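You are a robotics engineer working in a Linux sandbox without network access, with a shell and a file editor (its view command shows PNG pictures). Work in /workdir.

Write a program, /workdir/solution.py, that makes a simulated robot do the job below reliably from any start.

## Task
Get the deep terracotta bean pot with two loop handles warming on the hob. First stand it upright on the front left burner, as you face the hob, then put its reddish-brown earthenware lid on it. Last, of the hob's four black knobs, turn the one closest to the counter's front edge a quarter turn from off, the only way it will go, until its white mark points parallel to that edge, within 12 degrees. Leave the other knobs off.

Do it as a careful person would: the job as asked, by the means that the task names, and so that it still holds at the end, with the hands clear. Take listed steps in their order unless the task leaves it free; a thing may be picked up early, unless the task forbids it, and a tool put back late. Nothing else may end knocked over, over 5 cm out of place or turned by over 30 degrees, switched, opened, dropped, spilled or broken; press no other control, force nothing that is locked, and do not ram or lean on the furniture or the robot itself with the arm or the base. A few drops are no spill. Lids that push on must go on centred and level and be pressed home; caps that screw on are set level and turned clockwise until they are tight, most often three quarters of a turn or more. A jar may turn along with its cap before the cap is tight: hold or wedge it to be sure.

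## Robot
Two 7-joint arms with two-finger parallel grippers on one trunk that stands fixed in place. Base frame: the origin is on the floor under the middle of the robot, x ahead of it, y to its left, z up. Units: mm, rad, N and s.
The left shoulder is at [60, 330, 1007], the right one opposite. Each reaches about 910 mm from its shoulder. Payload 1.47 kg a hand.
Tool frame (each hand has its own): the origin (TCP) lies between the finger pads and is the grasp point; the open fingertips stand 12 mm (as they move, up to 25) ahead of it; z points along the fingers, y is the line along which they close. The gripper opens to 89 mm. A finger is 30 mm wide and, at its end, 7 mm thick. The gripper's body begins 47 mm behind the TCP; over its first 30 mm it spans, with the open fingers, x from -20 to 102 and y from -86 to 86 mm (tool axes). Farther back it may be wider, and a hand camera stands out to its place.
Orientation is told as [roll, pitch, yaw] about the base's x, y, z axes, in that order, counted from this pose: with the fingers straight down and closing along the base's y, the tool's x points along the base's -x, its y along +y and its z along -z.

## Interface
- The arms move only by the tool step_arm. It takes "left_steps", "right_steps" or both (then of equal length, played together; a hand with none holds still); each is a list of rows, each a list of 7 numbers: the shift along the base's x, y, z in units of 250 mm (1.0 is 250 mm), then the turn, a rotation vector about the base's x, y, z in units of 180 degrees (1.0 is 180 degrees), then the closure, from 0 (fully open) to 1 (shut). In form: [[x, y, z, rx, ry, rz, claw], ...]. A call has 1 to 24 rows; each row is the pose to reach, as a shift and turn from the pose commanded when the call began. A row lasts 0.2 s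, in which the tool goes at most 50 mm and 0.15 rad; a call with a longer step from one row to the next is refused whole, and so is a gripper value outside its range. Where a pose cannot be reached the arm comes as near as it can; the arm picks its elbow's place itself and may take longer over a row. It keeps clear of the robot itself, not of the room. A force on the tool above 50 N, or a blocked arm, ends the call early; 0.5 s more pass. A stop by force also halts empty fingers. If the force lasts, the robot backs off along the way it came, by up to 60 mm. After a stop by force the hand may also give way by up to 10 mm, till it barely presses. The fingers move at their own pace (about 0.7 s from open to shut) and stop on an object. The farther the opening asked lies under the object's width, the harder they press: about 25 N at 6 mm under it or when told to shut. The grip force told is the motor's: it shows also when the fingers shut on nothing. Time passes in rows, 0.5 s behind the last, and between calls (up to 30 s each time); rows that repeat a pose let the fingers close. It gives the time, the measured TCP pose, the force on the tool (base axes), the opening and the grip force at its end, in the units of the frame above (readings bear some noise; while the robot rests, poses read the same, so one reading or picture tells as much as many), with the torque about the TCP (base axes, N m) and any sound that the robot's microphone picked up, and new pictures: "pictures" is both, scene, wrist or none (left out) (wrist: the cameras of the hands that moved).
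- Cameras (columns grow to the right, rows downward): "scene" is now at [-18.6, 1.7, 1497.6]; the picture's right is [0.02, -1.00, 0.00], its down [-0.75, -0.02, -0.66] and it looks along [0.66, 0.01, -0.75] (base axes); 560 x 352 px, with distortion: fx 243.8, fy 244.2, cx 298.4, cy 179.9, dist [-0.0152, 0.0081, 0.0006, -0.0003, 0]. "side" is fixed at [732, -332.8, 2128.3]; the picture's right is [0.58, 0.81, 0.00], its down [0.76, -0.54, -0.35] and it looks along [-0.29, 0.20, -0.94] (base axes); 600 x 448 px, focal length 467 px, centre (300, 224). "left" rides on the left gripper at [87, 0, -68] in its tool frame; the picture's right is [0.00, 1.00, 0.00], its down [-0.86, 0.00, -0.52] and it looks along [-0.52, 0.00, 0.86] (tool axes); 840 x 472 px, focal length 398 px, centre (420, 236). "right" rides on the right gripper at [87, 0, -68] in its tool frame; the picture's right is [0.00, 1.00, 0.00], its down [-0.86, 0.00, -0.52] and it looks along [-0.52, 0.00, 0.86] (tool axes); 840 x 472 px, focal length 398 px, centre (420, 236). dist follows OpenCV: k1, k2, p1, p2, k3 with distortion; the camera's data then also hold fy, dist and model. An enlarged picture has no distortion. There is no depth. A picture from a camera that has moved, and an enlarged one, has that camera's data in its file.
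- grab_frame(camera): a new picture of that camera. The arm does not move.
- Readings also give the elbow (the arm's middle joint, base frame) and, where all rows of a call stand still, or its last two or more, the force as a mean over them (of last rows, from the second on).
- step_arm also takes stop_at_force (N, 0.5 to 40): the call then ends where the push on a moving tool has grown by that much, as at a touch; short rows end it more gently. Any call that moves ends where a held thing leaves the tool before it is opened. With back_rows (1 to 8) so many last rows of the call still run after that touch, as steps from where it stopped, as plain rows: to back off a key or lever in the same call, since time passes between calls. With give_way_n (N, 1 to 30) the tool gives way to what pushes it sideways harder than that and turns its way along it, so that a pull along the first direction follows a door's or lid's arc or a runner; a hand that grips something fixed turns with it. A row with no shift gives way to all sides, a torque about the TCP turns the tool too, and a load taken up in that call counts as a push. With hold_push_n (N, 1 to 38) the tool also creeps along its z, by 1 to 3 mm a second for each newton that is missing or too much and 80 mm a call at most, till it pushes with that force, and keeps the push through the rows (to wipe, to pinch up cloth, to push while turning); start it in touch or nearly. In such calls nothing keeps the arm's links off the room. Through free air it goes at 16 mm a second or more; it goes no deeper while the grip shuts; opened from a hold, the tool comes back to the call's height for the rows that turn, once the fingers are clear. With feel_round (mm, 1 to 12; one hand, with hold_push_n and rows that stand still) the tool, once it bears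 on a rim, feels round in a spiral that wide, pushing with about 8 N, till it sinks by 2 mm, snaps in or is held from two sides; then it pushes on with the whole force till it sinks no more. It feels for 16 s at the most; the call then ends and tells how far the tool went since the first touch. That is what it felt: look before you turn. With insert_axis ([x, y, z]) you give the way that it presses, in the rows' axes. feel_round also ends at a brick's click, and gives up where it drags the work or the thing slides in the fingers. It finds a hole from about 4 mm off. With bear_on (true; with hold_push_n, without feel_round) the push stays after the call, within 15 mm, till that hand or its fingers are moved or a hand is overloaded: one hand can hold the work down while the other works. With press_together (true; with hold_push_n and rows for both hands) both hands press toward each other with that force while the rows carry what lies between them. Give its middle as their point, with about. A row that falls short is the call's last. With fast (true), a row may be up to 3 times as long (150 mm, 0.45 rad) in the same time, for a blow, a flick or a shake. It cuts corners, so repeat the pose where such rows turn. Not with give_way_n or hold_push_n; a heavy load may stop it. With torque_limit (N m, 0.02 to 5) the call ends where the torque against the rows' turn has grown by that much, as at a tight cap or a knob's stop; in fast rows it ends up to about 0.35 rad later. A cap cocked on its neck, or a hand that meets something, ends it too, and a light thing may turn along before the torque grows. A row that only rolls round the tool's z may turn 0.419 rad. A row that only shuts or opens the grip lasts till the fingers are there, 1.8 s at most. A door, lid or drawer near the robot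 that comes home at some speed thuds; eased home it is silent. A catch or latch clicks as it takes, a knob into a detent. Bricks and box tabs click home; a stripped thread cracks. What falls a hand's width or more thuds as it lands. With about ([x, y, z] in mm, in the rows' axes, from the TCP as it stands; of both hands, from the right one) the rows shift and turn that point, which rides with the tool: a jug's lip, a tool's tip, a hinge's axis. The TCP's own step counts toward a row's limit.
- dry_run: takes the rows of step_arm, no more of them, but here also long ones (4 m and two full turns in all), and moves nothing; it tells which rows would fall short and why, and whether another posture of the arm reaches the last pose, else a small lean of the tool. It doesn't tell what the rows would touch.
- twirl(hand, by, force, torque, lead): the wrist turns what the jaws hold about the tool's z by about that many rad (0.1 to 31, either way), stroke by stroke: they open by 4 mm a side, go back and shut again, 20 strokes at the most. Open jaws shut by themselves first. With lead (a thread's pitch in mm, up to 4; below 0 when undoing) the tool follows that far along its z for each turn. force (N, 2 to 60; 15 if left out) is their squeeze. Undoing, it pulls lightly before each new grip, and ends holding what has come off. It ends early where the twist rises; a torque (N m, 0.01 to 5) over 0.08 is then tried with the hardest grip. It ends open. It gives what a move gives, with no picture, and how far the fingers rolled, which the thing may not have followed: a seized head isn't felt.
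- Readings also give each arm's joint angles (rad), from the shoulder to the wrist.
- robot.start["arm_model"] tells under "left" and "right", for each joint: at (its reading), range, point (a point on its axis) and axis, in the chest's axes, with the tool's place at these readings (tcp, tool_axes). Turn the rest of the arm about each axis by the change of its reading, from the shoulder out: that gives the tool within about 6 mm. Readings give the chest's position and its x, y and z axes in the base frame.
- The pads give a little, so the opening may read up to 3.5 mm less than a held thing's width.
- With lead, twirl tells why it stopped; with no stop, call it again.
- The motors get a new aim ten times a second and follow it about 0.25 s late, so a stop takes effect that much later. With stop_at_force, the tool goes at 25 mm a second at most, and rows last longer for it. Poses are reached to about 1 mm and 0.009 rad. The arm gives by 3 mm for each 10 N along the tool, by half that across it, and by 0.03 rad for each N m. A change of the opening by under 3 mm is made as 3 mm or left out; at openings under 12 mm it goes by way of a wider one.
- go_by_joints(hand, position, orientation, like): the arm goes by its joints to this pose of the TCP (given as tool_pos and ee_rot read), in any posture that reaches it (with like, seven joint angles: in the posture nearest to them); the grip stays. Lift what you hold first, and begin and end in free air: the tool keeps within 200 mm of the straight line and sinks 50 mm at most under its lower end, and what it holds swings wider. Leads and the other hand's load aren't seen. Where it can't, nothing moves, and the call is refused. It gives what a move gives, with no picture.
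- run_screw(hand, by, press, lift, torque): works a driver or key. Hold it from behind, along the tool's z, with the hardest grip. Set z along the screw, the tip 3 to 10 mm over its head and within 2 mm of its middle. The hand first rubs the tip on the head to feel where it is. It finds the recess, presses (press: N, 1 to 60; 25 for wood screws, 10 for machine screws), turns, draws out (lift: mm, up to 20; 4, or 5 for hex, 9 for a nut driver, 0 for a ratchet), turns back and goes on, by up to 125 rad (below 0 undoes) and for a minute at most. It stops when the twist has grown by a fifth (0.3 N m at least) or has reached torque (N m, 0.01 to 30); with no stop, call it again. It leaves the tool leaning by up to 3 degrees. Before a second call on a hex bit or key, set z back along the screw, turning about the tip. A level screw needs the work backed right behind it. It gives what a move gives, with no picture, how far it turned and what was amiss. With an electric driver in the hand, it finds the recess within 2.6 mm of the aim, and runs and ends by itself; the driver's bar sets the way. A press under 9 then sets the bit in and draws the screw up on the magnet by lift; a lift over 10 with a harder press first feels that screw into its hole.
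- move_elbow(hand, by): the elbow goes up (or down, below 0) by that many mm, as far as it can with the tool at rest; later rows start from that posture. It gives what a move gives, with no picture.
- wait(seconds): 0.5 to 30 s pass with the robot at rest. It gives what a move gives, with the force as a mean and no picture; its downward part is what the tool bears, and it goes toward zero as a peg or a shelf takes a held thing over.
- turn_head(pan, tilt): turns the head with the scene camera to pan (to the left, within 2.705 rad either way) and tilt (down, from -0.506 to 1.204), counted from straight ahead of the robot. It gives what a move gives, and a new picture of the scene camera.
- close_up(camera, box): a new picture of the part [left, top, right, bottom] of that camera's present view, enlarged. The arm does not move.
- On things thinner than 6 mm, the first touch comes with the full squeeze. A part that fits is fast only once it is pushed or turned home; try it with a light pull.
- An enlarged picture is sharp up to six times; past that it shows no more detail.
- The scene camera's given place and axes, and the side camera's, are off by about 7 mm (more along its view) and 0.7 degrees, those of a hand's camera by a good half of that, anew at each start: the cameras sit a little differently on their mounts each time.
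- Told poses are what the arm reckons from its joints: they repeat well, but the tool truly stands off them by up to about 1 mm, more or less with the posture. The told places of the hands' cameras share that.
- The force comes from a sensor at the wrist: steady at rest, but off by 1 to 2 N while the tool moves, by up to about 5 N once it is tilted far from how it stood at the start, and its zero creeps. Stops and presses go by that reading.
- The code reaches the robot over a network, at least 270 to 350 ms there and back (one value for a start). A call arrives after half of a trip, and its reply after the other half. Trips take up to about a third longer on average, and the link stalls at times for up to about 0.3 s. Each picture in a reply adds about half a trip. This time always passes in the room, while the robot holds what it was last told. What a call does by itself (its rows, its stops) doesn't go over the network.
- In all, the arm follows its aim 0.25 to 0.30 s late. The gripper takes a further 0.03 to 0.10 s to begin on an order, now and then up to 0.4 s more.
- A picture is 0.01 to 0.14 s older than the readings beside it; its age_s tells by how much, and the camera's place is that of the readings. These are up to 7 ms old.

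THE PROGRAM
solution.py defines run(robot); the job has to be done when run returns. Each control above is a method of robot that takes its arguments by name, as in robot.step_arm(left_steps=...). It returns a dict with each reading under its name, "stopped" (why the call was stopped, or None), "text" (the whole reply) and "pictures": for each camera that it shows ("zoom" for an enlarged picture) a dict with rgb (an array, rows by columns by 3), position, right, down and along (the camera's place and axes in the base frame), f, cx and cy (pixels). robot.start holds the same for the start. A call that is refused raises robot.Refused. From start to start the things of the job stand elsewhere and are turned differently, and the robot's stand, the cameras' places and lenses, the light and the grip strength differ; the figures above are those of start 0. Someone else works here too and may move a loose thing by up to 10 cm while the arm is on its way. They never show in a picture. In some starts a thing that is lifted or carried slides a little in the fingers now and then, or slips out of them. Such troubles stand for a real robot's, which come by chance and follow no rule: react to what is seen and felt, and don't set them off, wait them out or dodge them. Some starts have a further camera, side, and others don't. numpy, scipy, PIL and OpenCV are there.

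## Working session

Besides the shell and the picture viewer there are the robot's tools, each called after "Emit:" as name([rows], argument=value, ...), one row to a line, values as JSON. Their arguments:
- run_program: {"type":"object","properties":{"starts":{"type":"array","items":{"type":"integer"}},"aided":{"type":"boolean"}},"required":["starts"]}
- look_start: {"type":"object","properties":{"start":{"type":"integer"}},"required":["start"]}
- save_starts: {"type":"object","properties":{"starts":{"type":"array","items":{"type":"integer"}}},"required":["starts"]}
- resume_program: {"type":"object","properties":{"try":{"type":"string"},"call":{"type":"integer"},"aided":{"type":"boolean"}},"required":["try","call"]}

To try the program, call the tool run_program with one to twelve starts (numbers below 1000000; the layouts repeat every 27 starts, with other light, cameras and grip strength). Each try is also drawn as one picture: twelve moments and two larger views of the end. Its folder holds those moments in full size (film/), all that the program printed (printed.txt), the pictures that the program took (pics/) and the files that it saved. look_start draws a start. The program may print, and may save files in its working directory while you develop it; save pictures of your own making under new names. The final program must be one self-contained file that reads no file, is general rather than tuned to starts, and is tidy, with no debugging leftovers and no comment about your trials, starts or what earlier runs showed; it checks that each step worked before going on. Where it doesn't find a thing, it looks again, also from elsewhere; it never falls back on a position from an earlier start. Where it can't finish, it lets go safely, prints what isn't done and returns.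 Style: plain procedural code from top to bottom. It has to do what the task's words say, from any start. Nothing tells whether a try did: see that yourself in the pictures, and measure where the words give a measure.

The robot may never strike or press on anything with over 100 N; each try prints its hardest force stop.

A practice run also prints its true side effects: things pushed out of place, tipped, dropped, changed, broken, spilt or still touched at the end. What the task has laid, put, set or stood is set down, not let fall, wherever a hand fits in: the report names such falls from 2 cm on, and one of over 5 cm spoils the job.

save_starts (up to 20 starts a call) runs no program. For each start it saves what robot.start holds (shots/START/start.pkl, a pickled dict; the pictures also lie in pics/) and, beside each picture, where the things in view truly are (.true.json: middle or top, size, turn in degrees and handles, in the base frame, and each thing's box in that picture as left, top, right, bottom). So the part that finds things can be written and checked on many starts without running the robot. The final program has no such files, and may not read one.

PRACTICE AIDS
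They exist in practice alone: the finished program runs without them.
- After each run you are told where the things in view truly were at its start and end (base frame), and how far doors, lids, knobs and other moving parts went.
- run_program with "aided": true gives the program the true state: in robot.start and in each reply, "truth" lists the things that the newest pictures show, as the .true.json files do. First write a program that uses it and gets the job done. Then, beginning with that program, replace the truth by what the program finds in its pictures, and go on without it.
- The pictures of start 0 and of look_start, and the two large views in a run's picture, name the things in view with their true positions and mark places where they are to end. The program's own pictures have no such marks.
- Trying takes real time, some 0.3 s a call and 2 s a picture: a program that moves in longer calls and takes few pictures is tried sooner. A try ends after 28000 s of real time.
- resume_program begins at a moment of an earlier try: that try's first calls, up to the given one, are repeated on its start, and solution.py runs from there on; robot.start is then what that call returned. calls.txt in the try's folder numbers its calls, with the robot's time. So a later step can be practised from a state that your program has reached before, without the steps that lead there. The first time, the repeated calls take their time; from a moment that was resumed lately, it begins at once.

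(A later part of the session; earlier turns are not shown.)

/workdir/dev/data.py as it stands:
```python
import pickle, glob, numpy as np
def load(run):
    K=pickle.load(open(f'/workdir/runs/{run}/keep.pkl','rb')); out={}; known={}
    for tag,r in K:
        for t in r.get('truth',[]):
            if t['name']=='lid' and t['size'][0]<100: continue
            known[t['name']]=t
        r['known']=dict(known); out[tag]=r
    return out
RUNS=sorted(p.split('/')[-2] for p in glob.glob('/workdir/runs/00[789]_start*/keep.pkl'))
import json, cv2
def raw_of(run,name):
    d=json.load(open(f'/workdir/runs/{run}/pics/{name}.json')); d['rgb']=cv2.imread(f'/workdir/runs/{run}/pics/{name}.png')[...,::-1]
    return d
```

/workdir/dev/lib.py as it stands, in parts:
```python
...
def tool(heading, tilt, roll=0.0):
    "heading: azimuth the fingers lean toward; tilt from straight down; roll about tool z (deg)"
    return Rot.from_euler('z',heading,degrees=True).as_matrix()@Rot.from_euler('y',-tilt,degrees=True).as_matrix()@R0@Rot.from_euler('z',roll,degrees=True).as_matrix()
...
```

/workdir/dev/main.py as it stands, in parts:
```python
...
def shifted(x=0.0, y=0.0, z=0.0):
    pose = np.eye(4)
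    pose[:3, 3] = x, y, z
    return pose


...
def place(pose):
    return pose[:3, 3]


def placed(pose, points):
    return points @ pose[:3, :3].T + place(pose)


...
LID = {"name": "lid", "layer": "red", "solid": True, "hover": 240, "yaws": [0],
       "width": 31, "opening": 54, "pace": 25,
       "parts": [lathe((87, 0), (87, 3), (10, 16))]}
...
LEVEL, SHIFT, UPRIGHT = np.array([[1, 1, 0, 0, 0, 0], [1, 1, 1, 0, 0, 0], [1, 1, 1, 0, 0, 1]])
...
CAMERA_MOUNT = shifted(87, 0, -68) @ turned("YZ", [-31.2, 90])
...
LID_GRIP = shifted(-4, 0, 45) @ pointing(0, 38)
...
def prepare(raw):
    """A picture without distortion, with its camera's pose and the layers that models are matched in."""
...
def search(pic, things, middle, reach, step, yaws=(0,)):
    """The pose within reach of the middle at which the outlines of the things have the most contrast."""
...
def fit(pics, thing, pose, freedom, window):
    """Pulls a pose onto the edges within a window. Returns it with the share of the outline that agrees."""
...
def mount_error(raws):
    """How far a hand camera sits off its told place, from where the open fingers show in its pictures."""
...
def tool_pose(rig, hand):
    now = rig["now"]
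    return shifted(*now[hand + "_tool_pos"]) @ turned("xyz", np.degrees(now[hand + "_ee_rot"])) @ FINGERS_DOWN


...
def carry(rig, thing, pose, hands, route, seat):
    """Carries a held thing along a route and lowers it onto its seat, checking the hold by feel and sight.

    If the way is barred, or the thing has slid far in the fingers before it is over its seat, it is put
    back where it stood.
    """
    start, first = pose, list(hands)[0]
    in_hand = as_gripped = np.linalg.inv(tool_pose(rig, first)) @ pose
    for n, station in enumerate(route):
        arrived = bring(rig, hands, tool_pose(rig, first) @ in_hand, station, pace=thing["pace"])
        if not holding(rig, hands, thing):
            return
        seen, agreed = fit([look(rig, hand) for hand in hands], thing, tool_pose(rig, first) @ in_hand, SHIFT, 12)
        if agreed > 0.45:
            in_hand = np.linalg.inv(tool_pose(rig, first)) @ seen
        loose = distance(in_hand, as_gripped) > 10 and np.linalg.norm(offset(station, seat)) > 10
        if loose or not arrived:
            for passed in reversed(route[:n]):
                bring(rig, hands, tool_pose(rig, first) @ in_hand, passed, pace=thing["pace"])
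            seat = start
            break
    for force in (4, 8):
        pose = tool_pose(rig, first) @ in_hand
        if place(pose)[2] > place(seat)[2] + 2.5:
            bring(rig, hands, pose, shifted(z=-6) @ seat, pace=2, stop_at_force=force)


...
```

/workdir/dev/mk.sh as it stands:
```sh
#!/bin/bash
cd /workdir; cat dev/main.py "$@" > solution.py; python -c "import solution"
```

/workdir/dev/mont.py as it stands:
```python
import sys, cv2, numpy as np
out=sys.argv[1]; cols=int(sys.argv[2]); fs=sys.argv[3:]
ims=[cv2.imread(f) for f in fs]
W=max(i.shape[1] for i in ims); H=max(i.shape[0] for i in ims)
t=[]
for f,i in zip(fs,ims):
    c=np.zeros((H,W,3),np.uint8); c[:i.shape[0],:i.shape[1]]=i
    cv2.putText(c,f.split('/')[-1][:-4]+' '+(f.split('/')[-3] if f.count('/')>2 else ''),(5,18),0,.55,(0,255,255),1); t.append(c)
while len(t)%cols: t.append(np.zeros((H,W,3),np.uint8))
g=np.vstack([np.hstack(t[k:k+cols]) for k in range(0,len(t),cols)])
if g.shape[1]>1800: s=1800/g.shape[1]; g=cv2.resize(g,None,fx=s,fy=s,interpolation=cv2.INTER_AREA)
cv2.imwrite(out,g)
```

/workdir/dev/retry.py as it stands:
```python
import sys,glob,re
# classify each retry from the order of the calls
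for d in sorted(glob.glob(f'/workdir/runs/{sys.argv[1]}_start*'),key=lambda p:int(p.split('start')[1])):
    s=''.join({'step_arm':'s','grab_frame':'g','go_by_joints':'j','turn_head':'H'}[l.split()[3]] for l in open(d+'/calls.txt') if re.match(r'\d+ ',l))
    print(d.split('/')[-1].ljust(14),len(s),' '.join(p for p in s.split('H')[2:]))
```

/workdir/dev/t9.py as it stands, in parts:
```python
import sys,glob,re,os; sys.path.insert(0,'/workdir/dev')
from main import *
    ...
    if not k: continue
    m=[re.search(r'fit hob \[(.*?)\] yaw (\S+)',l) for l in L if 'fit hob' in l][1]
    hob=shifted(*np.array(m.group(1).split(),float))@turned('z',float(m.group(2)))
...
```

Emit:
run_program(starts=[2712,5413,8114,10815,13516,16217,18918,21619,24320,27021,29722,32423])

```text
start 2712: the program ran to its end; ended at 202 s after 93 calls; force stops 0; side effects: none; picture: runs/014_start2712/film.png
truly, at the start (base frame, mm): bean pot middle [700.0, -207.0, 1038.0], turned -90.0 degrees; hob front left ring top [700.0, 25.0, 978.0], turned -90.0 degrees; lid middle [606.0, 300.0, 951.0], turned 89.0 degrees; hob front left knob middle [640.0, -390.0, 950.0], turned to 0.0 degrees (shut 0.0, open 160.0); curtain ring middle [482.0, 17.0, 870.0], slid to 0.0 (shut 0.0, open 481.0); curtain ring middle [482.0, 102.0, 870.0], slid to 0.0 (shut 0.0, open 562.0)
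truly, at the end (base frame, mm): bean pot middle [696.0, 20.0, 1038.0], turned -90.0 degrees; hob front left ring top [700.0, 25.0, 978.0], turned -90.0 degrees; lid middle [693.0, 20.0, 1119.0], turned 68.0 degrees; hob front left knob middle [640.0, -390.0, 950.0], turned to 89.8 degrees (shut 0.0, open 160.0); curtain ring middle [482.0, -429.0, 870.0], slid to 0.0 (shut 0.0, open 160.0)
truly, parts that move: hob front left knob turns from 0 (shut) to 160 (open) degrees: 0 at the start, 0 to 89.8 on the way, 89.8 at the end; curtain ring slides from 0 (shut) to 481 (open) mm: 0 at the start, 0 to 0 on the way, 0 at the end; curtain ring slides from 0 (shut) to 562 (open) mm: 0 at the start, 0 to 0 on the way, 0 at the end; hob curtain slides from 0 (shut) to 802 (open) mm: 0 at the start, 0 to 0 on the way, 0 at the end; curtain ring slides from 0 (shut) to 722 (open) mm: 0 at the start, 0 to 0 on the way, 0 at the end; curtain ring slides from 0 (shut) to 80 (open) mm: 0 at the start, 0 to 0 on the way, 0 at the end; curtain ring slides from 0 (shut) to 160 (open) mm: 0 at the start, 0 to 0 on the way, 0 at the end; hob back left knob turns from 0 (shut) to 160 (open) degrees: 0 at the start, 0 to 0 on the way, 0 at the end

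start 5413: the program ran to its end; ended at 221 s after 109 calls; force stops 0; side effects: none; picture: runs/014_start5413/film.png
truly, at the start (base frame, mm): bean pot middle [600.0, -207.0, 1038.0], turned -90.0 degrees; hob front left ring top [600.0, 25.0, 978.0], turned -90.0 degrees; lid middle [543.0, 351.0, 951.0], turned -76.0 degrees; hob front left knob middle [540.0, -390.0, 950.0], turned to 0.0 degrees (shut 0.0, open 160.0); curtain ring middle [382.0, 102.0, 870.0], slid to 0.0 (shut 0.0, open 562.0); curtain ring middle [382.0, -206.0, 870.0], slid to 0.0 (shut 0.0, open 321.0); curtain ring middle [382.0, -102.0, 870.0], slid to 0.0 (shut 0.0, open 401.0); curtain ring middle [382.0, 17.0, 870.0], slid to 0.0 (shut 0.0, open 481.0); curtain ring middle [382.0, 245.0, 870.0], slid to 0.0 (shut 0.0, open 642.0); curtain ring middle [382.0, -338.0, 870.0], slid to 0.0 (shut 0.0, open 241.0); curtain ring middle [382.0, 358.0, 870.0], slid to 0.0 (shut 0.0, open 722.0); curtain ring middle [382.0, -429.0, 870.0], slid to 0.0 (shut 0.0, open 160.0)
truly, at the end (base frame, mm): bean pot middle [602.0, 24.0, 1038.0], turned -90.0 degrees; hob front left ring top [600.0, 25.0, 978.0], turned -90.0 degrees; lid middle [601.0, 24.0, 1119.0], turned -101.0 degrees; hob front left knob middle [540.0, -390.0, 950.0], turned to 90.5 degrees (shut 0.0, open 160.0); lid middle [761.0, -600.0, 1123.0], turned -95.0 degrees; lid middle [793.0, -514.0, 1123.0], turned -80.0 degrees; oil bottle middle [761.0, -600.0, 1029.0], turned -95.0 degrees; curtain ring middle [382.0, -565.0, 870.0], slid to 0.0 (shut 0.0, open 80.0); vinegar bottle middle [793.0, -514.0, 1029.0], turned -80.0 degrees; hob back left knob middle [660.0, -390.0, 950.0], turned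 to 0.0 degrees (shut 0.0, open 160.0); salt cellar middle [800.0, 375.0, 995.0], turned -90.0 degrees
truly, parts that move: hob front left knob turns from 0 (shut) to 160 (open) degrees: 0 at the start, 0 to 90.5 on the way, 90.5 at the end; curtain ring slides from 0 (shut) to 562 (open) mm: 0 at the start, 0 to 0 on the way, 0 at the end; curtain ring slides from 0 (shut) to 321 (open) mm: 0 at the start, 0 to 0 on the way, 0 at the end; curtain ring slides from 0 (shut) to 401 (open) mm: 0 at the start, 0 to 0 on the way, 0 at the end; curtain ring slides from 0 (shut) to 481 (open) mm: 0 at the start, 0 to 0 on the way, 0 at the end; curtain ring slides from 0 (shut) to 642 (open) mm: 0 at the start, 0 to 0 on the way, 0 at the end; curtain ring slides from 0 (shut) to 241 (open) mm: 0 at the start, 0 to 0 on the way, 0 at the end; curtain ring slides from 0 (shut) to 722 (open) mm: 0 at the start, 0 to 0 on the way, 0 at the end

start 8114: the program ran to its end; ended at 199 s after 93 calls; force stops 0; side effects: none; picture: runs/014_start8114/film.png
truly, at the start (base frame, mm): bean pot middle [600.0, -257.0, 1038.0], turned -90.0 degrees; hob front left ring top [600.0, -25.0, 978.0], turned -90.0 degrees; lid middle [580.0, 202.0, 951.0], turned 105.0 degrees; hob front left knob middle [540.0, -440.0, 950.0], turned to 0.0 degrees (shut 0.0, open 160.0); curtain ring middle [382.0, 52.0, 870.0], slid to 0.0 (shut 0.0, open 562.0); curtain ring middle [382.0, -33.0, 870.0], slid to 0.0 (shut 0.0, open 481.0); curtain ring middle [382.0, 195.0, 870.0], slid to 0.0 (shut 0.0, open 642.0); curtain ring middle [382.0, -256.0, 870.0], slid to 0.0 (shut 0.0, open 321.0); curtain ring middle [382.0, -152.0, 870.0], slid to 0.0 (shut 0.0,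 open 401.0); curtain ring middle [382.0, -388.0, 870.0], slid to 0.0 (shut 0.0, open 241.0)
truly, at the end (base frame, mm): bean pot middle [600.0, -24.0, 1038.0], turned -90.0 degrees; hob front left ring top [600.0, -25.0, 978.0], turned -90.0 degrees; lid middle [599.0, -22.0, 1119.0], turned 86.0 degrees; hob front left knob middle [540.0, -440.0, 950.0], turned to 89.5 degrees (shut 0.0, open 160.0); lid middle [835.0, -650.0, 1123.0], turned -95.0 degrees; hob back left knob middle [660.0, -440.0, 950.0], turned to 0.0 degrees (shut 0.0, open 160.0); lid middle [867.0, -564.0, 1123.0], turned -80.0 degrees; oil bottle middle [835.0, -650.0, 1029.0], turned -95.0 degrees
truly, parts that move: hob front left knob turns from 0 (shut) to 160 (open) degrees: 0 at the start, 0 to 89.5 on the way, 89.5 at the end; curtain ring slides from 0 (shut) to 562 (open) mm: 0 at the start, 0 to 0 on the way, 0 at the end; curtain ring slides from 0 (shut) to 481 (open) mm: 0 at the start, 0 to 0 on the way, 0 at the end; curtain ring slides from 0 (shut) to 642 (open) mm: 0 at the start, 0 to 0 on the way, 0 at the end; curtain ring slides from 0 (shut) to 321 (open) mm: 0 at the start, 0 to 0 on the way, 0 at the end; curtain ring slides from 0 (shut) to 401 (open) mm: 0 at the start, 0 to 0 on the way, 0 at the end; curtain ring slides from 0 (shut) to 241 (open) mm: 0 at the start, 0 to 0 on the way, 0 at the end; curtain ring slides from 0 (shut) to 722 (open) mm: 0 at the start, 0 to 0 on the way, 0 at the end

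start 10815: the program ran to its end; ended at 237 s after 116 calls; force stops 0; side effects: none; picture: runs/014_start10815/film.png
truly, at the start (base frame, mm): bean pot middle [600.0, -257.0, 1038.0], turned -90.0 degrees; hob front left ring top [600.0, -25.0, 978.0], turned -90.0 degrees; lid middle [601.0, 307.0, 951.0], turned -80.0 degrees; hob front left knob middle [540.0, -440.0, 950.0], turned to 0.0 degrees (shut 0.0, open 160.0); curtain ring middle [382.0, 52.0, 870.0], slid to 0.0 (shut 0.0, open 562.0); curtain ring middle [382.0, -33.0, 870.0], slid to 0.0 (shut 0.0, open 481.0); curtain ring middle [382.0, 195.0, 870.0], slid to 0.0 (shut 0.0, open 642.0); curtain ring middle [382.0, -152.0, 870.0], slid to 0.0 (shut 0.0, open 401.0); curtain ring middle [382.0, 308.0, 870.0], slid to 0.0 (shut 0.0, open 722.0); curtain ring middle [382.0, -615.0, 870.0], slid to 0.0 (shut 0.0, open 80.0)
truly, at the end (base frame, mm): bean pot middle [602.0, -27.0, 1038.0], turned -90.0 degrees; hob front left ring top [600.0, -25.0, 978.0], turned -90.0 degrees; lid middle [601.0, -23.0, 1119.0], turned -115.0 degrees; hob front left knob middle [540.0, -440.0, 950.0], turned to 90.0 degrees (shut 0.0, open 160.0); lid middle [778.0, -650.0, 1123.0], turned -95.0 degrees; lid middle [810.0, -564.0, 1123.0], turned -80.0 degrees; oil bottle middle [778.0, -650.0, 1029.0], turned -95.0 degrees; curtain ring middle [382.0, -615.0, 870.0], slid to 0.0 (shut 0.0, open 80.0); hob curtain middle [382.0, 449.0, 870.0], slid to 0.0 (shut 0.0, open 802.0); hob back left knob middle [660.0, -440.0, 950.0], turned to 0.0 degrees (shut 0.0, open 160.0); vinegar bottle middle [810.0, -564.0, 1029.0], turned -80.0 degrees; curtain ring middle [382.0, -479.0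, 870.0], slid to 0.0 (shut 0.0, open 160.0); curtain ring middle [382.0, 308.0, 870.0], slid to 0.0 (shut 0.0, open 722.0)
truly, parts that move: hob front left knob turns from 0 (shut) to 160 (open) degrees: 0 at the start, 0 to 90 on the way, 90 at the end; curtain ring slides from 0 (shut) to 562 (open) mm: 0 at the start, 0 to 0 on the way, 0 at the end; curtain ring slides from 0 (shut) to 481 (open) mm: 0 at the start, 0 to 0 on the way, 0 at the end; curtain ring slides from 0 (shut) to 642 (open) mm: 0 at the start, 0 to 0 on the way, 0 at the end; curtain ring slides from 0 (shut) to 401 (open) mm: 0 at the start, 0 to 0 on the way, 0 at the end; curtain ring slides from 0 (shut) to 722 (open) mm: 0 at the start, 0 to 0 on the way, 0 at the end; curtain ring slides from 0 (shut) to 80 (open) mm: 0 at the start, 0 to 0 on the way, 0 at the end; hob curtain slides from 0 (shut) to 802 (open) mm: 0 at the start, 0 to 0 on the way, 0 at the end

start 13516: the program ran to its end; ended at 237 s after 117 calls; force stops 0; side effects: none; picture: runs/014_start13516/film.png
truly, at the start (base frame, mm): bean pot middle [600.0, -257.0, 1038.0], turned -90.0 degrees; hob front left ring top [600.0, -25.0, 978.0], turned -90.0 degrees; lid middle [556.0, 221.0, 951.0], turned 173.0 degrees; hob front left knob middle [540.0, -440.0, 950.0], turned to 0.0 degrees (shut 0.0, open 160.0); curtain ring middle [382.0, 52.0, 870.0], slid to 0.0 (shut 0.0, open 562.0); curtain ring middle [382.0, -33.0, 870.0], slid to 0.0 (shut 0.0, open 481.0); curtain ring middle [382.0, 195.0, 870.0], slid to 0.0 (shut 0.0, open 642.0)
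truly, at the end (base frame, mm): bean pot middle [599.0, -27.0, 1038.0], turned -90.0 degrees; hob front left ring top [600.0, -25.0, 978.0], turned -90.0 degrees; lid middle [600.0, -21.0, 1119.0], turned 154.0 degrees; hob front left knob middle [540.0, -440.0, 950.0], turned to 90.0 degrees (shut 0.0, open 160.0); curtain ring middle [382.0, -615.0, 870.0], slid to 0.0 (shut 0.0, open 80.0); hob back left knob middle [660.0, -440.0, 950.0], turned to 0.0 degrees (shut 0.0, open 160.0)
truly, parts that move: hob front left knob turns from 0 (shut) to 160 (open) degrees: 0 at the start, 0 to 90 on the way, 90 at the end; curtain ring slides from 0 (shut) to 562 (open) mm: 0 at the start, 0 to 0 on the way, 0 at the end; curtain ring slides from 0 (shut) to 481 (open) mm: 0 at the start, 0 to 0 on the way, 0 at the end; curtain ring slides from 0 (shut) to 642 (open) mm: 0 at the start, 0 to 0 on the way, 0 at the end; hob curtain slides from 0 (shut) to 802 (open) mm: 0 at the start, 0 to 0 on the way, 0 at the end; curtain ring slides from 0 (shut) to 722 (open) mm: 0 at the start, 0 to 0 on the way, 0 at the end; curtain ring slides from 0 (shut) to 80 (open) mm: 0 at the start, 0 to 0 on the way, 0 at the end; hob back left knob turns from 0 (shut) to 160 (open) degrees: 0 at the start, 0 to 0 on the way, 0 at the end

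start 16217: the program ran to its end; ended at 204 s after 93 calls; force stops 0; side effects: none; picture: runs/014_start16217/film.png
truly, at the start (base frame, mm): bean pot middle [650.0, -307.0, 1038.0], turned -90.0 degrees; hob front left ring top [650.0, -75.0, 978.0], turned -90.0 degrees; lid middle [551.0, 195.0, 951.0], turned -69.0 degrees; hob front left knob middle [590.0, -490.0, 950.0], turned to 0.0 degrees (shut 0.0, open 160.0); curtain ring middle [432.0, 2.0, 870.0], slid to 0.0 (shut 0.0, open 562.0); curtain ring middle [432.0, -83.0, 870.0], slid to 0.0 (shut 0.0, open 481.0); curtain ring middle [432.0, 145.0, 870.0], slid to 0.0 (shut 0.0, open 642.0); curtain ring middle [432.0, -202.0, 870.0], slid to 0.0 (shut 0.0, open 401.0); curtain ring middle [432.0, -306.0, 870.0], slid to 0.0 (shut 0.0, open 321.0); curtain ring middle [432.0, 258.0, 870.0], slid to 0.0 (shut 0.0, open 722.0)
truly, at the end (base frame, mm): bean pot middle [653.0, -75.0, 1038.0], turned -90.0 degrees; hob front left ring top [650.0, -75.0, 978.0], turned -90.0 degrees; lid middle [651.0, -73.0, 1119.0], turned -87.0 degrees; hob front left knob middle [590.0, -490.0, 950.0], turned to 89.9 degrees (shut 0.0, open 160.0); hob back left knob middle [710.0, -490.0, 950.0], turned to 0.0 degrees (shut 0.0, open 160.0)
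truly, parts that move: hob front left knob turns from 0 (shut) to 160 (open) degrees: 0 at the start, 0 to 89.9 on the way, 89.9 at the end; curtain ring slides from 0 (shut) to 562 (open) mm: 0 at the start, 0 to 0 on the way, 0 at the end; curtain ring slides from 0 (shut) to 481 (open) mm: 0 at the start, 0 to 0 on the way, 0 at the end; curtain ring slides from 0 (shut) to 642 (open) mm: 0 at the start, 0 to 0 on the way, 0 at the end; curtain ring slides from 0 (shut) to 401 (open) mm: 0 at the start, 0 to 0 on the way, 0 at the end; curtain ring slides from 0 (shut) to 321 (open) mm: 0 at the start, 0 to 0 on the way, 0 at the end; curtain ring slides from 0 (shut) to 722 (open) mm: 0 at the start, 0 to 0 on the way, 0 at the end; hob curtain slides from 0 (shut) to 802 (open) mm: 0 at the start, 0 to 0 on the way, 0 at the end

start 18918: the program ran to its end; ended at 196 s after 93 calls; force stops 0; side effects: none; picture: runs/014_start18918/film.png
truly, at the start (base frame, mm): bean pot middle [650.0, -307.0, 1038.0], turned -90.0 degrees; hob front left ring top [650.0, -75.0, 978.0], turned -90.0 degrees; lid middle [522.0, 225.0, 951.0], turned -105.0 degrees; hob front left knob middle [590.0, -490.0, 950.0], turned to 0.0 degrees (shut 0.0, open 160.0); curtain ring middle [432.0, 2.0, 870.0], slid to 0.0 (shut 0.0, open 562.0); curtain ring middle [432.0, 145.0, 870.0], slid to 0.0 (shut 0.0, open 642.0); curtain ring middle [432.0, -83.0, 870.0], slid to 0.0 (shut 0.0, open 481.0); curtain ring middle [432.0, -665.0, 870.0], slid to 0.0 (shut 0.0, open 80.0); curtain ring middle [432.0, 258.0, 870.0], slid to 0.0 (shut 0.0, open 722.0); curtain ring middle [432.0, -529.0, 870.0], slid to 0.0 (shut 0.0, open 160.0); curtain ring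 middle [432.0, -202.0, 870.0], slid to 0.0 (shut 0.0, open 401.0)
truly, at the end (base frame, mm): bean pot middle [651.0, -78.0, 1038.0], turned -89.0 degrees; hob front left ring top [650.0, -75.0, 978.0], turned -90.0 degrees; lid middle [650.0, -77.0, 1119.0], turned -126.0 degrees; hob front left knob middle [590.0, -490.0, 950.0], turned to 90.0 degrees (shut 0.0, open 160.0); lid middle [803.0, -700.0, 1123.0], turned -95.0 degrees; lid middle [835.0, -614.0, 1123.0], turned -80.0 degrees; curtain ring middle [432.0, -665.0, 870.0], slid to 0.0 (shut 0.0, open 80.0); hob back left knob middle [710.0, -490.0, 950.0], turned to 0.0 degrees (shut 0.0, open 160.0); oil bottle middle [803.0, -700.0, 1029.0], turned -95.0 degrees; vinegar bottle middle [835.0, -614.0, 1029.0], turned -80.0 degrees
truly, parts that move: hob front left knob turns from 0 (shut) to 160 (open) degrees: 0 at the start, 0 to 90 on the way, 90 at the end; curtain ring slides from 0 (shut) to 562 (open) mm: 0 at the start, 0 to 0 on the way, 0 at the end; curtain ring slides from 0 (shut) to 642 (open) mm: 0 at the start, 0 to 0 on the way, 0 at the end; curtain ring slides from 0 (shut) to 481 (open) mm: 0 at the start, 0 to 0 on the way, 0 at the end; curtain ring slides from 0 (shut) to 80 (open) mm: 0 at the start, 0 to 0 on the way, 0 at the end; curtain ring slides from 0 (shut) to 722 (open) mm: 0 at the start, 0 to 0 on the way, 0 at the end; curtain ring slides from 0 (shut) to 160 (open) mm: 0 at the start, 0 to 0 on the way, 0 at the end; curtain ring slides from 0 (shut) to 401 (open) mm: 0 at the start, 0 to 0 on the way, 0 at the end

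start 21619: the program ran to its end; ended at 231 s after 115 calls; force stops 0; side effects: none; picture: runs/014_start21619/film.png
truly, at the start (base frame, mm): bean pot middle [600.0, -207.0, 1038.0], turned -90.0 degrees; hob front left ring top [600.0, 25.0, 978.0], turned -90.0 degrees; lid middle [593.0, 327.0, 951.0], turned 101.0 degrees; hob front left knob middle [540.0, -390.0, 950.0], turned to 0.0 degrees (shut 0.0, open 160.0); curtain ring middle [382.0, 102.0, 870.0], slid to 0.0 (shut 0.0, open 562.0); curtain ring middle [382.0, 17.0, 870.0], slid to 0.0 (shut 0.0, open 481.0); curtain ring middle [382.0, 245.0, 870.0], slid to 0.0 (shut 0.0, open 642.0); curtain ring middle [382.0, -206.0, 870.0], slid to 0.0 (shut 0.0, open 321.0); curtain ring middle [382.0, -338.0, 870.0], slid to 0.0 (shut 0.0, open 241.0); curtain ring middle [382.0, -102.0, 870.0], slid to 0.0 (shut 0.0, open 401.0)
truly, at the end (base frame, mm): bean pot middle [600.0, 25.0, 1038.0], turned -90.0 degrees; hob front left ring top [600.0, 25.0, 978.0], turned -90.0 degrees; lid middle [599.0, 25.0, 1119.0], turned 69.0 degrees; hob front left knob middle [540.0, -390.0, 950.0], turned to 90.0 degrees (shut 0.0, open 160.0); lid middle [798.0, -600.0, 1123.0], turned -95.0 degrees; lid middle [830.0, -514.0, 1123.0], turned -80.0 degrees; hob curtain middle [382.0, 499.0, 870.0], slid to 0.0 (shut 0.0, open 802.0); curtain ring middle [382.0, -565.0, 870.0], slid to 0.0 (shut 0.0, open 80.0); oil bottle middle [798.0, -600.0, 1029.0], turned -95.0 degrees; hob back left knob middle [660.0, -390.0, 950.0], turned to 0.0 degrees (shut 0.0, open 160.0); salt cellar middle [800.0, 375.0, 995.0], turned -90.0 degrees
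truly, parts that move: hob front left knob turns from 0 (shut) to 160 (open) degrees: 0 at the start, 0 to 90 on the way, 90 at the end; curtain ring slides from 0 (shut) to 562 (open) mm: 0 at the start, 0 to 0 on the way, 0 at the end; curtain ring slides from 0 (shut) to 481 (open) mm: 0 at the start, 0 to 0 on the way, 0 at the end; curtain ring slides from 0 (shut) to 642 (open) mm: 0 at the start, 0 to 0 on the way, 0 at the end; curtain ring slides from 0 (shut) to 321 (open) mm: 0 at the start, 0 to 0 on the way, 0 at the end; curtain ring slides from 0 (shut) to 241 (open) mm: 0 at the start, 0 to 0 on the way, 0 at the end; curtain ring slides from 0 (shut) to 401 (open) mm: 0 at the start, 0 to 0 on the way, 0 at the end; hob curtain slides from 0 (shut) to 802 (open) mm: 0 at the start, 0 to 0 on the way, 0 at the end

start 24320: the program ran to its end; ended at 194 s after 93 calls; force stops 0; side effects: none; picture: runs/014_start24320/film.png
truly, at the start (base frame, mm): bean pot middle [600.0, -207.0, 1038.0], turned -90.0 degrees; hob front left ring top [600.0, 25.0, 978.0], turned -90.0 degrees; lid middle [468.0, 338.0, 951.0], turned -160.0 degrees; hob front left knob middle [540.0, -390.0, 950.0], turned to 0.0 degrees (shut 0.0, open 160.0); curtain ring middle [382.0, -206.0, 870.0], slid to 0.0 (shut 0.0, open 321.0); curtain ring middle [382.0, -338.0, 870.0], slid to 0.0 (shut 0.0, open 241.0); curtain ring middle [382.0, -102.0, 870.0], slid to 0.0 (shut 0.0, open 401.0); curtain ring middle [382.0, 17.0, 870.0], slid to 0.0 (shut 0.0, open 481.0); curtain ring middle [382.0, 102.0, 870.0], slid to 0.0 (shut 0.0, open 562.0); curtain ring middle [382.0, -429.0, 870.0], slid to 0.0 (shut 0.0, open 160.0)
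truly, at the end (base frame, mm): bean pot middle [600.0, 25.0, 1038.0], turned -90.0 degrees; hob front left ring top [600.0, 25.0, 978.0], turned -90.0 degrees; lid middle [599.0, 26.0, 1119.0], turned 170.0 degrees; hob front left knob middle [540.0, -390.0, 950.0], turned to 90.4 degrees (shut 0.0, open 160.0); hob back left knob middle [660.0, -390.0, 950.0], turned to 0.0 degrees (shut 0.0, open 160.0); salt cellar middle [800.0, 375.0, 995.0], turned -90.0 degrees
truly, parts that move: hob front left knob turns from 0 (shut) to 160 (open) degrees: 0 at the start, 0 to 90.4 on the way, 90.4 at the end; curtain ring slides from 0 (shut) to 321 (open) mm: 0 at the start, 0 to 0 on the way, 0 at the end; curtain ring slides from 0 (shut) to 241 (open) mm: 0 at the start, 0 to 0 on the way, 0 at the end; curtain ring slides from 0 (shut) to 401 (open) mm: 0 at the start, 0 to 0 on the way, 0 at the end; curtain ring slides from 0 (shut) to 481 (open) mm: 0 at the start, 0 to 0 on the way, 0 at the end; curtain ring slides from 0 (shut) to 562 (open) mm: 0 at the start, 0 to 0 on the way, 0 at the end; curtain ring slides from 0 (shut) to 160 (open) mm: 0 at the start, 0 to 0 on the way, 0 at the end; hob curtain slides from 0 (shut) to 802 (open) mm: 0 at the start, 0 to 0 on the way, 0 at the end

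start 27021: the program ran to its end; ended at 202 s after 93 calls; force stops 0; side effects: none; picture: runs/014_start27021/film.png
truly, at the start (base frame, mm): bean pot middle [600.0, -207.0, 1038.0], turned -90.0 degrees; hob front left ring top [600.0, 25.0, 978.0], turned -90.0 degrees; lid middle [533.0, 361.0, 951.0], turned -75.0 degrees; hob front left knob middle [540.0, -390.0, 950.0], turned to 0.0 degrees (shut 0.0, open 160.0); curtain ring middle [382.0, 103.0, 870.0], slid to 0.0 (shut 0.0, open 562.0); curtain ring middle [382.0, 245.0, 870.0], slid to 0.0 (shut 0.0, open 642.0); curtain ring middle [382.0, 17.0, 870.0], slid to 0.0 (shut 0.0, open 481.0); curtain ring middle [382.0, -206.0, 870.0], slid to 0.0 (shut 0.0, open 321.0); curtain ring middle [382.0, -102.0, 870.0], slid to 0.0 (shut 0.0, open 401.0); curtain ring middle [382.0, -338.0, 870.0], slid to 0.0 (shut 0.0, open 241.0); curtain ring middle [382.0, 358.0, 870.0], slid to 0.0 (shut 0.0, open 722.0)
truly, at the end (base frame, mm): bean pot middle [598.0, 25.0, 1038.0], turned -90.0 degrees; hob front left ring top [600.0, 25.0, 978.0], turned -90.0 degrees; lid middle [598.0, 25.0, 1119.0], turned -108.0 degrees; hob front left knob middle [540.0, -390.0, 950.0], turned to 90.4 degrees (shut 0.0, open 160.0); lid middle [855.0, -651.0, 1123.0], turned -95.0 degrees; curtain ring middle [382.0, -565.0, 870.0], slid to 0.0 (shut 0.0, open 80.0); hob back left knob middle [660.0, -390.0, 950.0], turned to 0.0 degrees (shut 0.0, open 160.0); salt cellar middle [800.0, 375.0, 995.0], turned -90.0 degrees; lid middle [887.0, -565.0, 1123.0], turned -80.0 degrees
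truly, parts that move: hob front left knob turns from 0 (shut) to 160 (open) degrees: 0 at the start, 0 to 90.4 on the way, 90.4 at the end; curtain ring slides from 0 (shut) to 562 (open) mm: 0 at the start, 0 to 0 on the way, 0 at the end; curtain ring slides from 0 (shut) to 642 (open) mm: 0 at the start, 0 to 0 on the way, 0 at the end; curtain ring slides from 0 (shut) to 481 (open) mm: 0 at the start, 0 to 0 on the way, 0 at the end; curtain ring slides from 0 (shut) to 321 (open) mm: 0 at the start, 0 to 0 on the way, 0 at the end; curtain ring slides from 0 (shut) to 401 (open) mm: 0 at the start, 0 to 0 on the way, 0 at the end; curtain ring slides from 0 (shut) to 241 (open) mm: 0 at the start, 0 to 0 on the way, 0 at the end; curtain ring slides from 0 (shut) to 722 (open) mm: 0 at the start, 0 to 0 on the way, 0 at the end

start 29722: the program ran to its end; ended at 200 s after 93 calls; force stops 0; side effects: none; picture: runs/014_start29722/film.png
truly, at the start (base frame, mm): bean pot middle [700.0, -207.0, 1038.0], turned -90.0 degrees; hob front left ring top [700.0, 25.0, 978.0], turned -90.0 degrees; lid middle [598.0, 321.0, 951.0], turned 80.0 degrees; hob front left knob middle [640.0, -390.0, 950.0], turned to 0.0 degrees (shut 0.0, open 160.0); curtain ring middle [482.0, 103.0, 870.0], slid to 0.0 (shut 0.0, open 562.0); curtain ring middle [482.0, 17.0, 870.0], slid to 0.0 (shut 0.0, open 481.0); curtain ring middle [482.0, 245.0, 870.0], slid to 0.0 (shut 0.0, open 642.0); curtain ring middle [482.0, -102.0, 870.0], slid to 0.0 (shut 0.0, open 401.0); curtain ring middle [482.0, 358.0, 870.0], slid to 0.0 (shut 0.0, open 722.0)
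truly, at the end (base frame, mm): bean pot middle [704.0, 23.0, 1038.0], turned -90.0 degrees; hob front left ring top [700.0, 25.0, 978.0], turned -90.0 degrees; lid middle [704.0, 22.0, 1119.0], turned 56.0 degrees; hob front left knob middle [640.0, -390.0, 950.0], turned to 90.5 degrees (shut 0.0, open 160.0); curtain ring middle [482.0, -429.0, 870.0], slid to 0.0 (shut 0.0, open 160.0)
truly, parts that move: hob front left knob turns from 0 (shut) to 160 (open) degrees: 0 at the start, 0 to 91 on the way, 90.5 at the end; curtain ring slides from 0 (shut) to 562 (open) mm: 0 at the start, 0 to 0 on the way, 0 at the end; curtain ring slides from 0 (shut) to 481 (open) mm: 0 at the start, 0 to 0 on the way, 0 at the end; curtain ring slides from 0 (shut) to 642 (open) mm: 0 at the start, 0 to 0 on the way, 0 at the end; curtain ring slides from 0 (shut) to 401 (open) mm: 0 at the start, 0 to 0 on the way, 0 at the end; curtain ring slides from 0 (shut) to 722 (open) mm: 0 at the start, 0 to 0 on the way, 0 at the end; hob curtain slides from 0 (shut) to 802 (open) mm: 0 at the start, 0 to 0 on the way, 0 at the end; curtain ring slides from 0 (shut) to 80 (open) mm: 0 at the start, 0 to 0 on the way, 0 at the end

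start 32423: the program ran to its end; ended at 232 s after 109 calls; force stops 0; side effects: none; picture: runs/014_start32423/film.png
truly, at the start (base frame, mm): bean pot middle [600.0, -257.0, 1038.0], turned -90.0 degrees; hob front left ring top [600.0, -25.0, 978.0], turned -90.0 degrees; lid middle [454.0, 187.0, 951.0], turned -177.0 degrees; hob front left knob middle [540.0, -440.0, 950.0], turned to 0.0 degrees (shut 0.0, open 160.0); curtain ring middle [382.0, 52.0, 870.0], slid to 0.0 (shut 0.0, open 562.0); curtain ring middle [382.0, -33.0, 870.0], slid to 0.0 (shut 0.0, open 481.0); curtain ring middle [382.0, -152.0, 870.0], slid to 0.0 (shut 0.0, open 401.0); curtain ring middle [382.0, 195.0, 870.0], slid to 0.0 (shut 0.0, open 642.0); curtain ring middle [382.0, -256.0, 870.0], slid to 0.0 (shut 0.0, open 321.0)
truly, at the end (base frame, mm): bean pot middle [603.0, -26.0, 1038.0], turned -90.0 degrees; hob front left ring top [600.0, -25.0, 978.0], turned -90.0 degrees; lid middle [602.0, -25.0, 1119.0], turned 163.0 degrees; hob front left knob middle [540.0, -440.0, 950.0], turned to 90.0 degrees (shut 0.0, open 160.0); lid middle [804.0, -650.0, 1123.0], turned -95.0 degrees; lid middle [836.0, -564.0, 1123.0], turned -80.0 degrees; hob back left knob middle [660.0, -440.0, 950.0], turned to 0.0 degrees (shut 0.0, open 160.0); oil bottle middle [804.0, -650.0, 1029.0], turned -95.0 degrees
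truly, parts that move: hob front left knob turns from 0 (shut) to 160 (open) degrees: 0 at the start, 0 to 90 on the way, 90 at the end; curtain ring slides from 0 (shut) to 562 (open) mm: 0 at the start, 0 to 0 on the way, 0 at the end; curtain ring slides from 0 (shut) to 481 (open) mm: 0 at the start, 0 to 0 on the way, 0 at the end; curtain ring slides from 0 (shut) to 401 (open) mm: 0 at the start, 0 to 0 on the way, 0 at the end; curtain ring slides from 0 (shut) to 642 (open) mm: 0 at the start, 0 to 0 on the way, 0 at the end; curtain ring slides from 0 (shut) to 321 (open) mm: 0 at the start, 0 to 0 on the way, 0 at the end; curtain ring slides from 0 (shut) to 80 (open) mm: 0 at the start, 0 to 0 on the way, 0 at the end; hob back left knob turns from 0 (shut) to 160 (open) degrees: 0 at the start, 0 to 0 on the way, 0 at the end
```

```bash
cd /workdir && python dev/retry.py 014 | awk '$2>94' ; cat runs/014_start*/printed.txt | wc -c; R=runs/014_start13516/pics; L=($(ls $R/*_left.png | tail -15)); echo ${L[@]##*/}; python dev/mont.py /tmp/m2.png 3 ${L[1]} ${L[2]} ${L[3]} ${L[9]} ${L[10]} ${L[11]} ${L[12]} ${L[13]} ${L[14]}; python - <<'EOF'
import cv2
i=cv2.imread('/tmp/m2.png'); cv2.imwrite('/tmp/m2.png',cv2.resize(i,None,fx=0.8,fy=0.8,interpolation=cv2.INTER_AREA))
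EOF
```

```text
014_start5413  109 sgsjjsggsggsggssggsggsggssssjsj sgsj sgsgsgsssj sgsj sgsgsgsgssgsgsgsgssssj sgsjsgsssssssgsj sgsj
014_start10815 116 sgsjjsggsggsggssggsggsggssssjsj sgsj sgsgsgsgssgssssj sgsj sgsgsgsgssgsgsgsgsssssj sgsjsgsssssssgsj sgsj
014_start13516 117 sgsjjsggsggsggssggsggsggsssssjsj sgsj sgsgsgsgssgssssj sgsj sgsgsgsgssgsgsgsgsssssj sgsjsgsssssssgsj sgsj
014_start21619 115 sgsjjsggsggsggssggsggsggssssjsj sgsj sgsgsgsgssgssssj sgsj sgsgsgsgssgsgsgsgssssj sgsjsgsssssssgsj sgsj
014_start32423 109 sgsjjsggsggsggssggsggsggssssjsj sgsj sgsgsgsssj sgsj sgsgsgsgssgsgsgsgssssj sgsjsgsssssssgsj sgsj
0
069_left.png 071_left.png 074_left.png 077_left.png 086_left.png 092_left.png 095_left.png 097_left.png 099_left.png 103_left.png 105_left.png 108_left.png 110_left.png 120_left.png 139_left.png
```

View /tmp/m2.png

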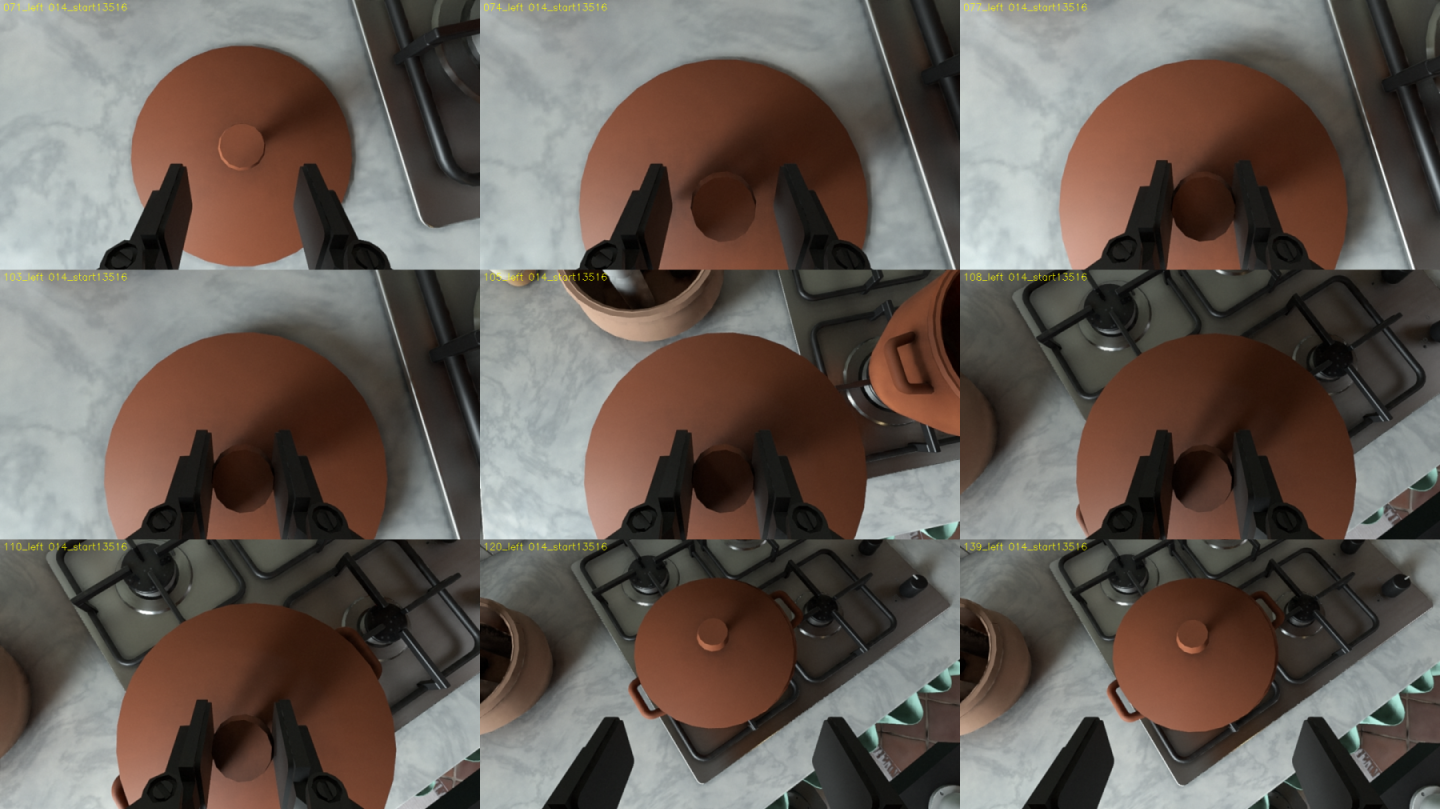

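```bash
cd /workdir && cat > dev/t10.py <<'EOF'
import sys,glob,re; sys.path.insert(0,'/workdir/dev')
from main import *
from data import raw_of
np.set_printoptions(precision=1,suppress=True,linewidth=200)
TILT=np.array([1,1,1,1,1,0])
def tilt(p): return np.degrees(np.arccos(np.clip(p[2,2],-1,1)))
rows=[]
for f in sorted(glob.glob('runs/01[012]_start*/log.txt')):
    run_=f.split('/')[1]; L=open(f).read().split('\n')
    names=sorted(p.split('/')[-1][:-4] for p in glob.glob(f'runs/{run_}/pics/*_left.png'))[1:]
    G=[i for i,l in enumerate(L) if 'grab_frame left' in l]
    if len(G)!=len(names): print('skip',run_); continue
    fi=np.zeros(3); w=88
    for i,l in enumerate(L):
        m=re.search(r'step_arm.* l \[.* w([\d.]+)',l)
        if m: w=float(m.group(1))
        if i in G:
            if 'fingers' in L[i+1]: fi=np.array(re.search(r'\[(.*?)\]',L[i+1]).group(1).split(),float)
            m=re.search(r'fit lid \[(.*?)\] yaw (\S+)',L[i+1])
            if m and 26<w<35:
                t=re.search(r'lid \[(.*?)\] y\S+ t(\d+)',l); c=np.array(t.group(1).split(','),float); tt=int(t.group(2))
                pic=prepare(raw_of(run_,names[G.index(i)])); pic['camera']=pic['camera']@shifted(*-fi)
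                a=shifted(*np.array(m.group(1).split(),float))
                b,s=fit([pic],LID,a,TILT,6)
                ea=place(a)+[0,0,21]-c; eb=placed(b,np.array([0,0,21.]))-c
                rows.append(np.r_[tt,tilt(b),ea,eb,s,c[2]])
                if tt>0: print(run_,tt,'est %.1f'%tilt(b),ea,eb,round(s,2))
R=np.array(rows); Z=R[R[:,0]==0]
print(len(Z),'level: est tilt pct',np.percentile(Z[:,1],[50,90,100]),'shift err sd',Z[:,2:5].std(0),'max',abs(Z[:,2:5]).max(0),'tilt-fit err sd',Z[:,5:8].std(0),'max',abs(Z[:,5:8]).max(0))
EOF
python dev/t10.py 2>&1 | tail -22
```

```text
010_start19 1 est 1.4 [2.4 0.  0.1] [ 0.9 -0.4  0.2] 1.0
010_start22 2 est 1.3 [-2.3  1.  -0.5] [-1.   0.9 -0.7] 0.97
010_start22 2 est 0.8 [-1.3  2.1 -0.7] [-1.5  1.2 -0.8] 0.92
010_start22 2 est 0.3 [-2.2  1.8 -0.6] [-2.4  2.  -0.7] 0.85
011_start12 3 est 3.8 [ 1.5 -3.6 -0.2] [ 0.6  0.3 -0.7] 0.93
011_start18 3 est 2.2 [ 0.1 -2.2 -0.4] [ 0.4  0.3 -0.5] 0.95
011_start20 1 est 1.9 [ 1.  -0.6 -1. ] [ 2.4  0.9 -1.1] 0.97
011_start20 1 est 2.8 [-0.8 -1.9  0. ] [-3.6 -1.7  0.2] 0.99
011_start20 1 est 0.5 [ 0.  -2.  -0.5] [-0.5 -2.2 -0.5] 0.95
011_start20 1 est 1.3 [-0.3 -2.2 -0.8] [-0.5 -0.8 -0.9] 1.0
011_start20 1 est 2.1 [-0.7 -2.3 -0.7] [-0.3  0.  -0.8] 0.85
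012_start21 1 est 1.9 [ 0.4 -0.6 -0.6] [-1.2 -0.5 -0.5] 1.0
101 level: est tilt pct [1.1 1.7 3.2] shift err sd [0.6 0.7 0.6] max [2.5 1.9 2.3] tilt-fit err sd [0.9 1.1 0.6] max [4.1 5.  2.3]
```

```bash
cd /workdir && cat > dev/t11.py <<'EOF'
import sys,glob; sys.path.insert(0,'/workdir/dev')
from main import *
from data import raw_of
np.set_printoptions(precision=1,suppress=True,linewidth=200)
for run_ in sys.argv[1:]:
    names=sorted(p.split('/')[-1][:-4] for p in glob.glob(f'runs/{run_}/pics/*_left.png'))
    err=mount_error([raw_of(run_,n) for n in (names[0],names[1],names[2],names[-1])])
    print(run_); ih=np.linalg.inv(LID_GRIP); first=None
    for n in names[-7:-2]:
        pic=prepare(raw_of(run_,n)); tool=pic['camera']@np.linalg.inv(CAMERA_MOUNT); pic['camera']=pic['camera']@err
        seen,s=fit([pic],LID,tool@ih,SHIFT,12); ih=np.linalg.inv(tool)@seen
        first=ih if first is None else first
        d=place(ih)-place(first); print('  ',n,'in-hand change',d,'y part in base',tool[:3,1]*d[1],round(s,2))
EOF
python dev/t11.py 014_start13516 014_start10815 014_start2712 014_start21619
```

```text
014_start13516
   099_left in-hand change [0. 0. 0.] y part in base [-0. -0. -0.] 0.94
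   103_left in-hand change [-1.5  1.8  1.9] y part in base [-0.4 -1.7 -0. ] 1.0
   105_left in-hand change [-1.7  1.7  2.2] y part in base [-0.3 -1.6 -0. ] 0.94
   108_left in-hand change [-2.4  7.6  2.2] y part in base [-4.2 -6.3  0. ] 0.98
   110_left in-hand change [-2.3  7.9  2.8] y part in base [-4.4 -6.6 -0. ] 0.83
014_start10815
   097_left in-hand change [0. 0. 0.] y part in base [-0. -0. -0.] 0.95
   101_left in-hand change [-1.8  5.3  1.7] y part in base [-0.1 -5.3 -0. ] 0.99
   103_left in-hand change [-2.1  5.   2.2] y part in base [-0.1 -5.  -0. ] 0.99
   106_left in-hand change [-1.8  5.3  2.2] y part in base [-2.9 -4.5 -0. ] 0.99
   108_left in-hand change [-1.7  5.2  1.9] y part in base [-2.8 -4.4 -0. ] 0.87
014_start2712
   074_left in-hand change [0. 0. 0.] y part in base [-0. -0. -0.] 0.96
   077_left in-hand change [-0.   0.2  0.4] y part in base [-0.  -0.2  0. ] 1.0
   080_left in-hand change [-0.2  0.1  0.6] y part in base [-0.  -0.1  0. ] 0.99
   082_left in-hand change [-1.2 -0.6  2.1] y part in base [ 0.3  0.6 -0. ] 0.96
   084_left in-hand change [-1.2 -0.6  2.1] y part in base [ 0.3  0.6 -0. ] 0.89
014_start21619
   096_left in-hand change [0. 0. 0.] y part in base [ 0. -0.  0.] 0.97
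   100_left in-hand change [-0.1 -0.6  0.3] y part in base [-0.   0.6 -0. ] 1.0
   102_left in-hand change [-0.3 -0.7  0.5] y part in base [-0.   0.7 -0. ] 1.0
   105_left in-hand change [-2.1 -0.6  2.7] y part in base [ 0.3  0.5 -0. ] 0.92
   107_left in-hand change [-2.1 -0.7  2.9] y part in base [ 0.3  0.6 -0. ] 0.86
```

```bash
cd /workdir && cp dev/main.py dev/main_v2.py && python - <<'EOF'
s=open('dev/main.py').read()
a='''            in_hand = np.linalg.inv(tool_pose(rig, first)) @ seen
'''
assert s.count(a)==1
s=s.replace(a,a+'''            in_hand[1, 3] = as_gripped[1, 3]  # Nothing slides along the line that the fingers close on.
''')
open('dev/main.py','w').write(s)
EOF
dev/mk.sh && diff dev/main_v2.py solution.py
```

```text
421a422
>             in_hand[1, 3] = as_gripped[1, 3]  # Nothing slides along the line that the fingers close on.
```

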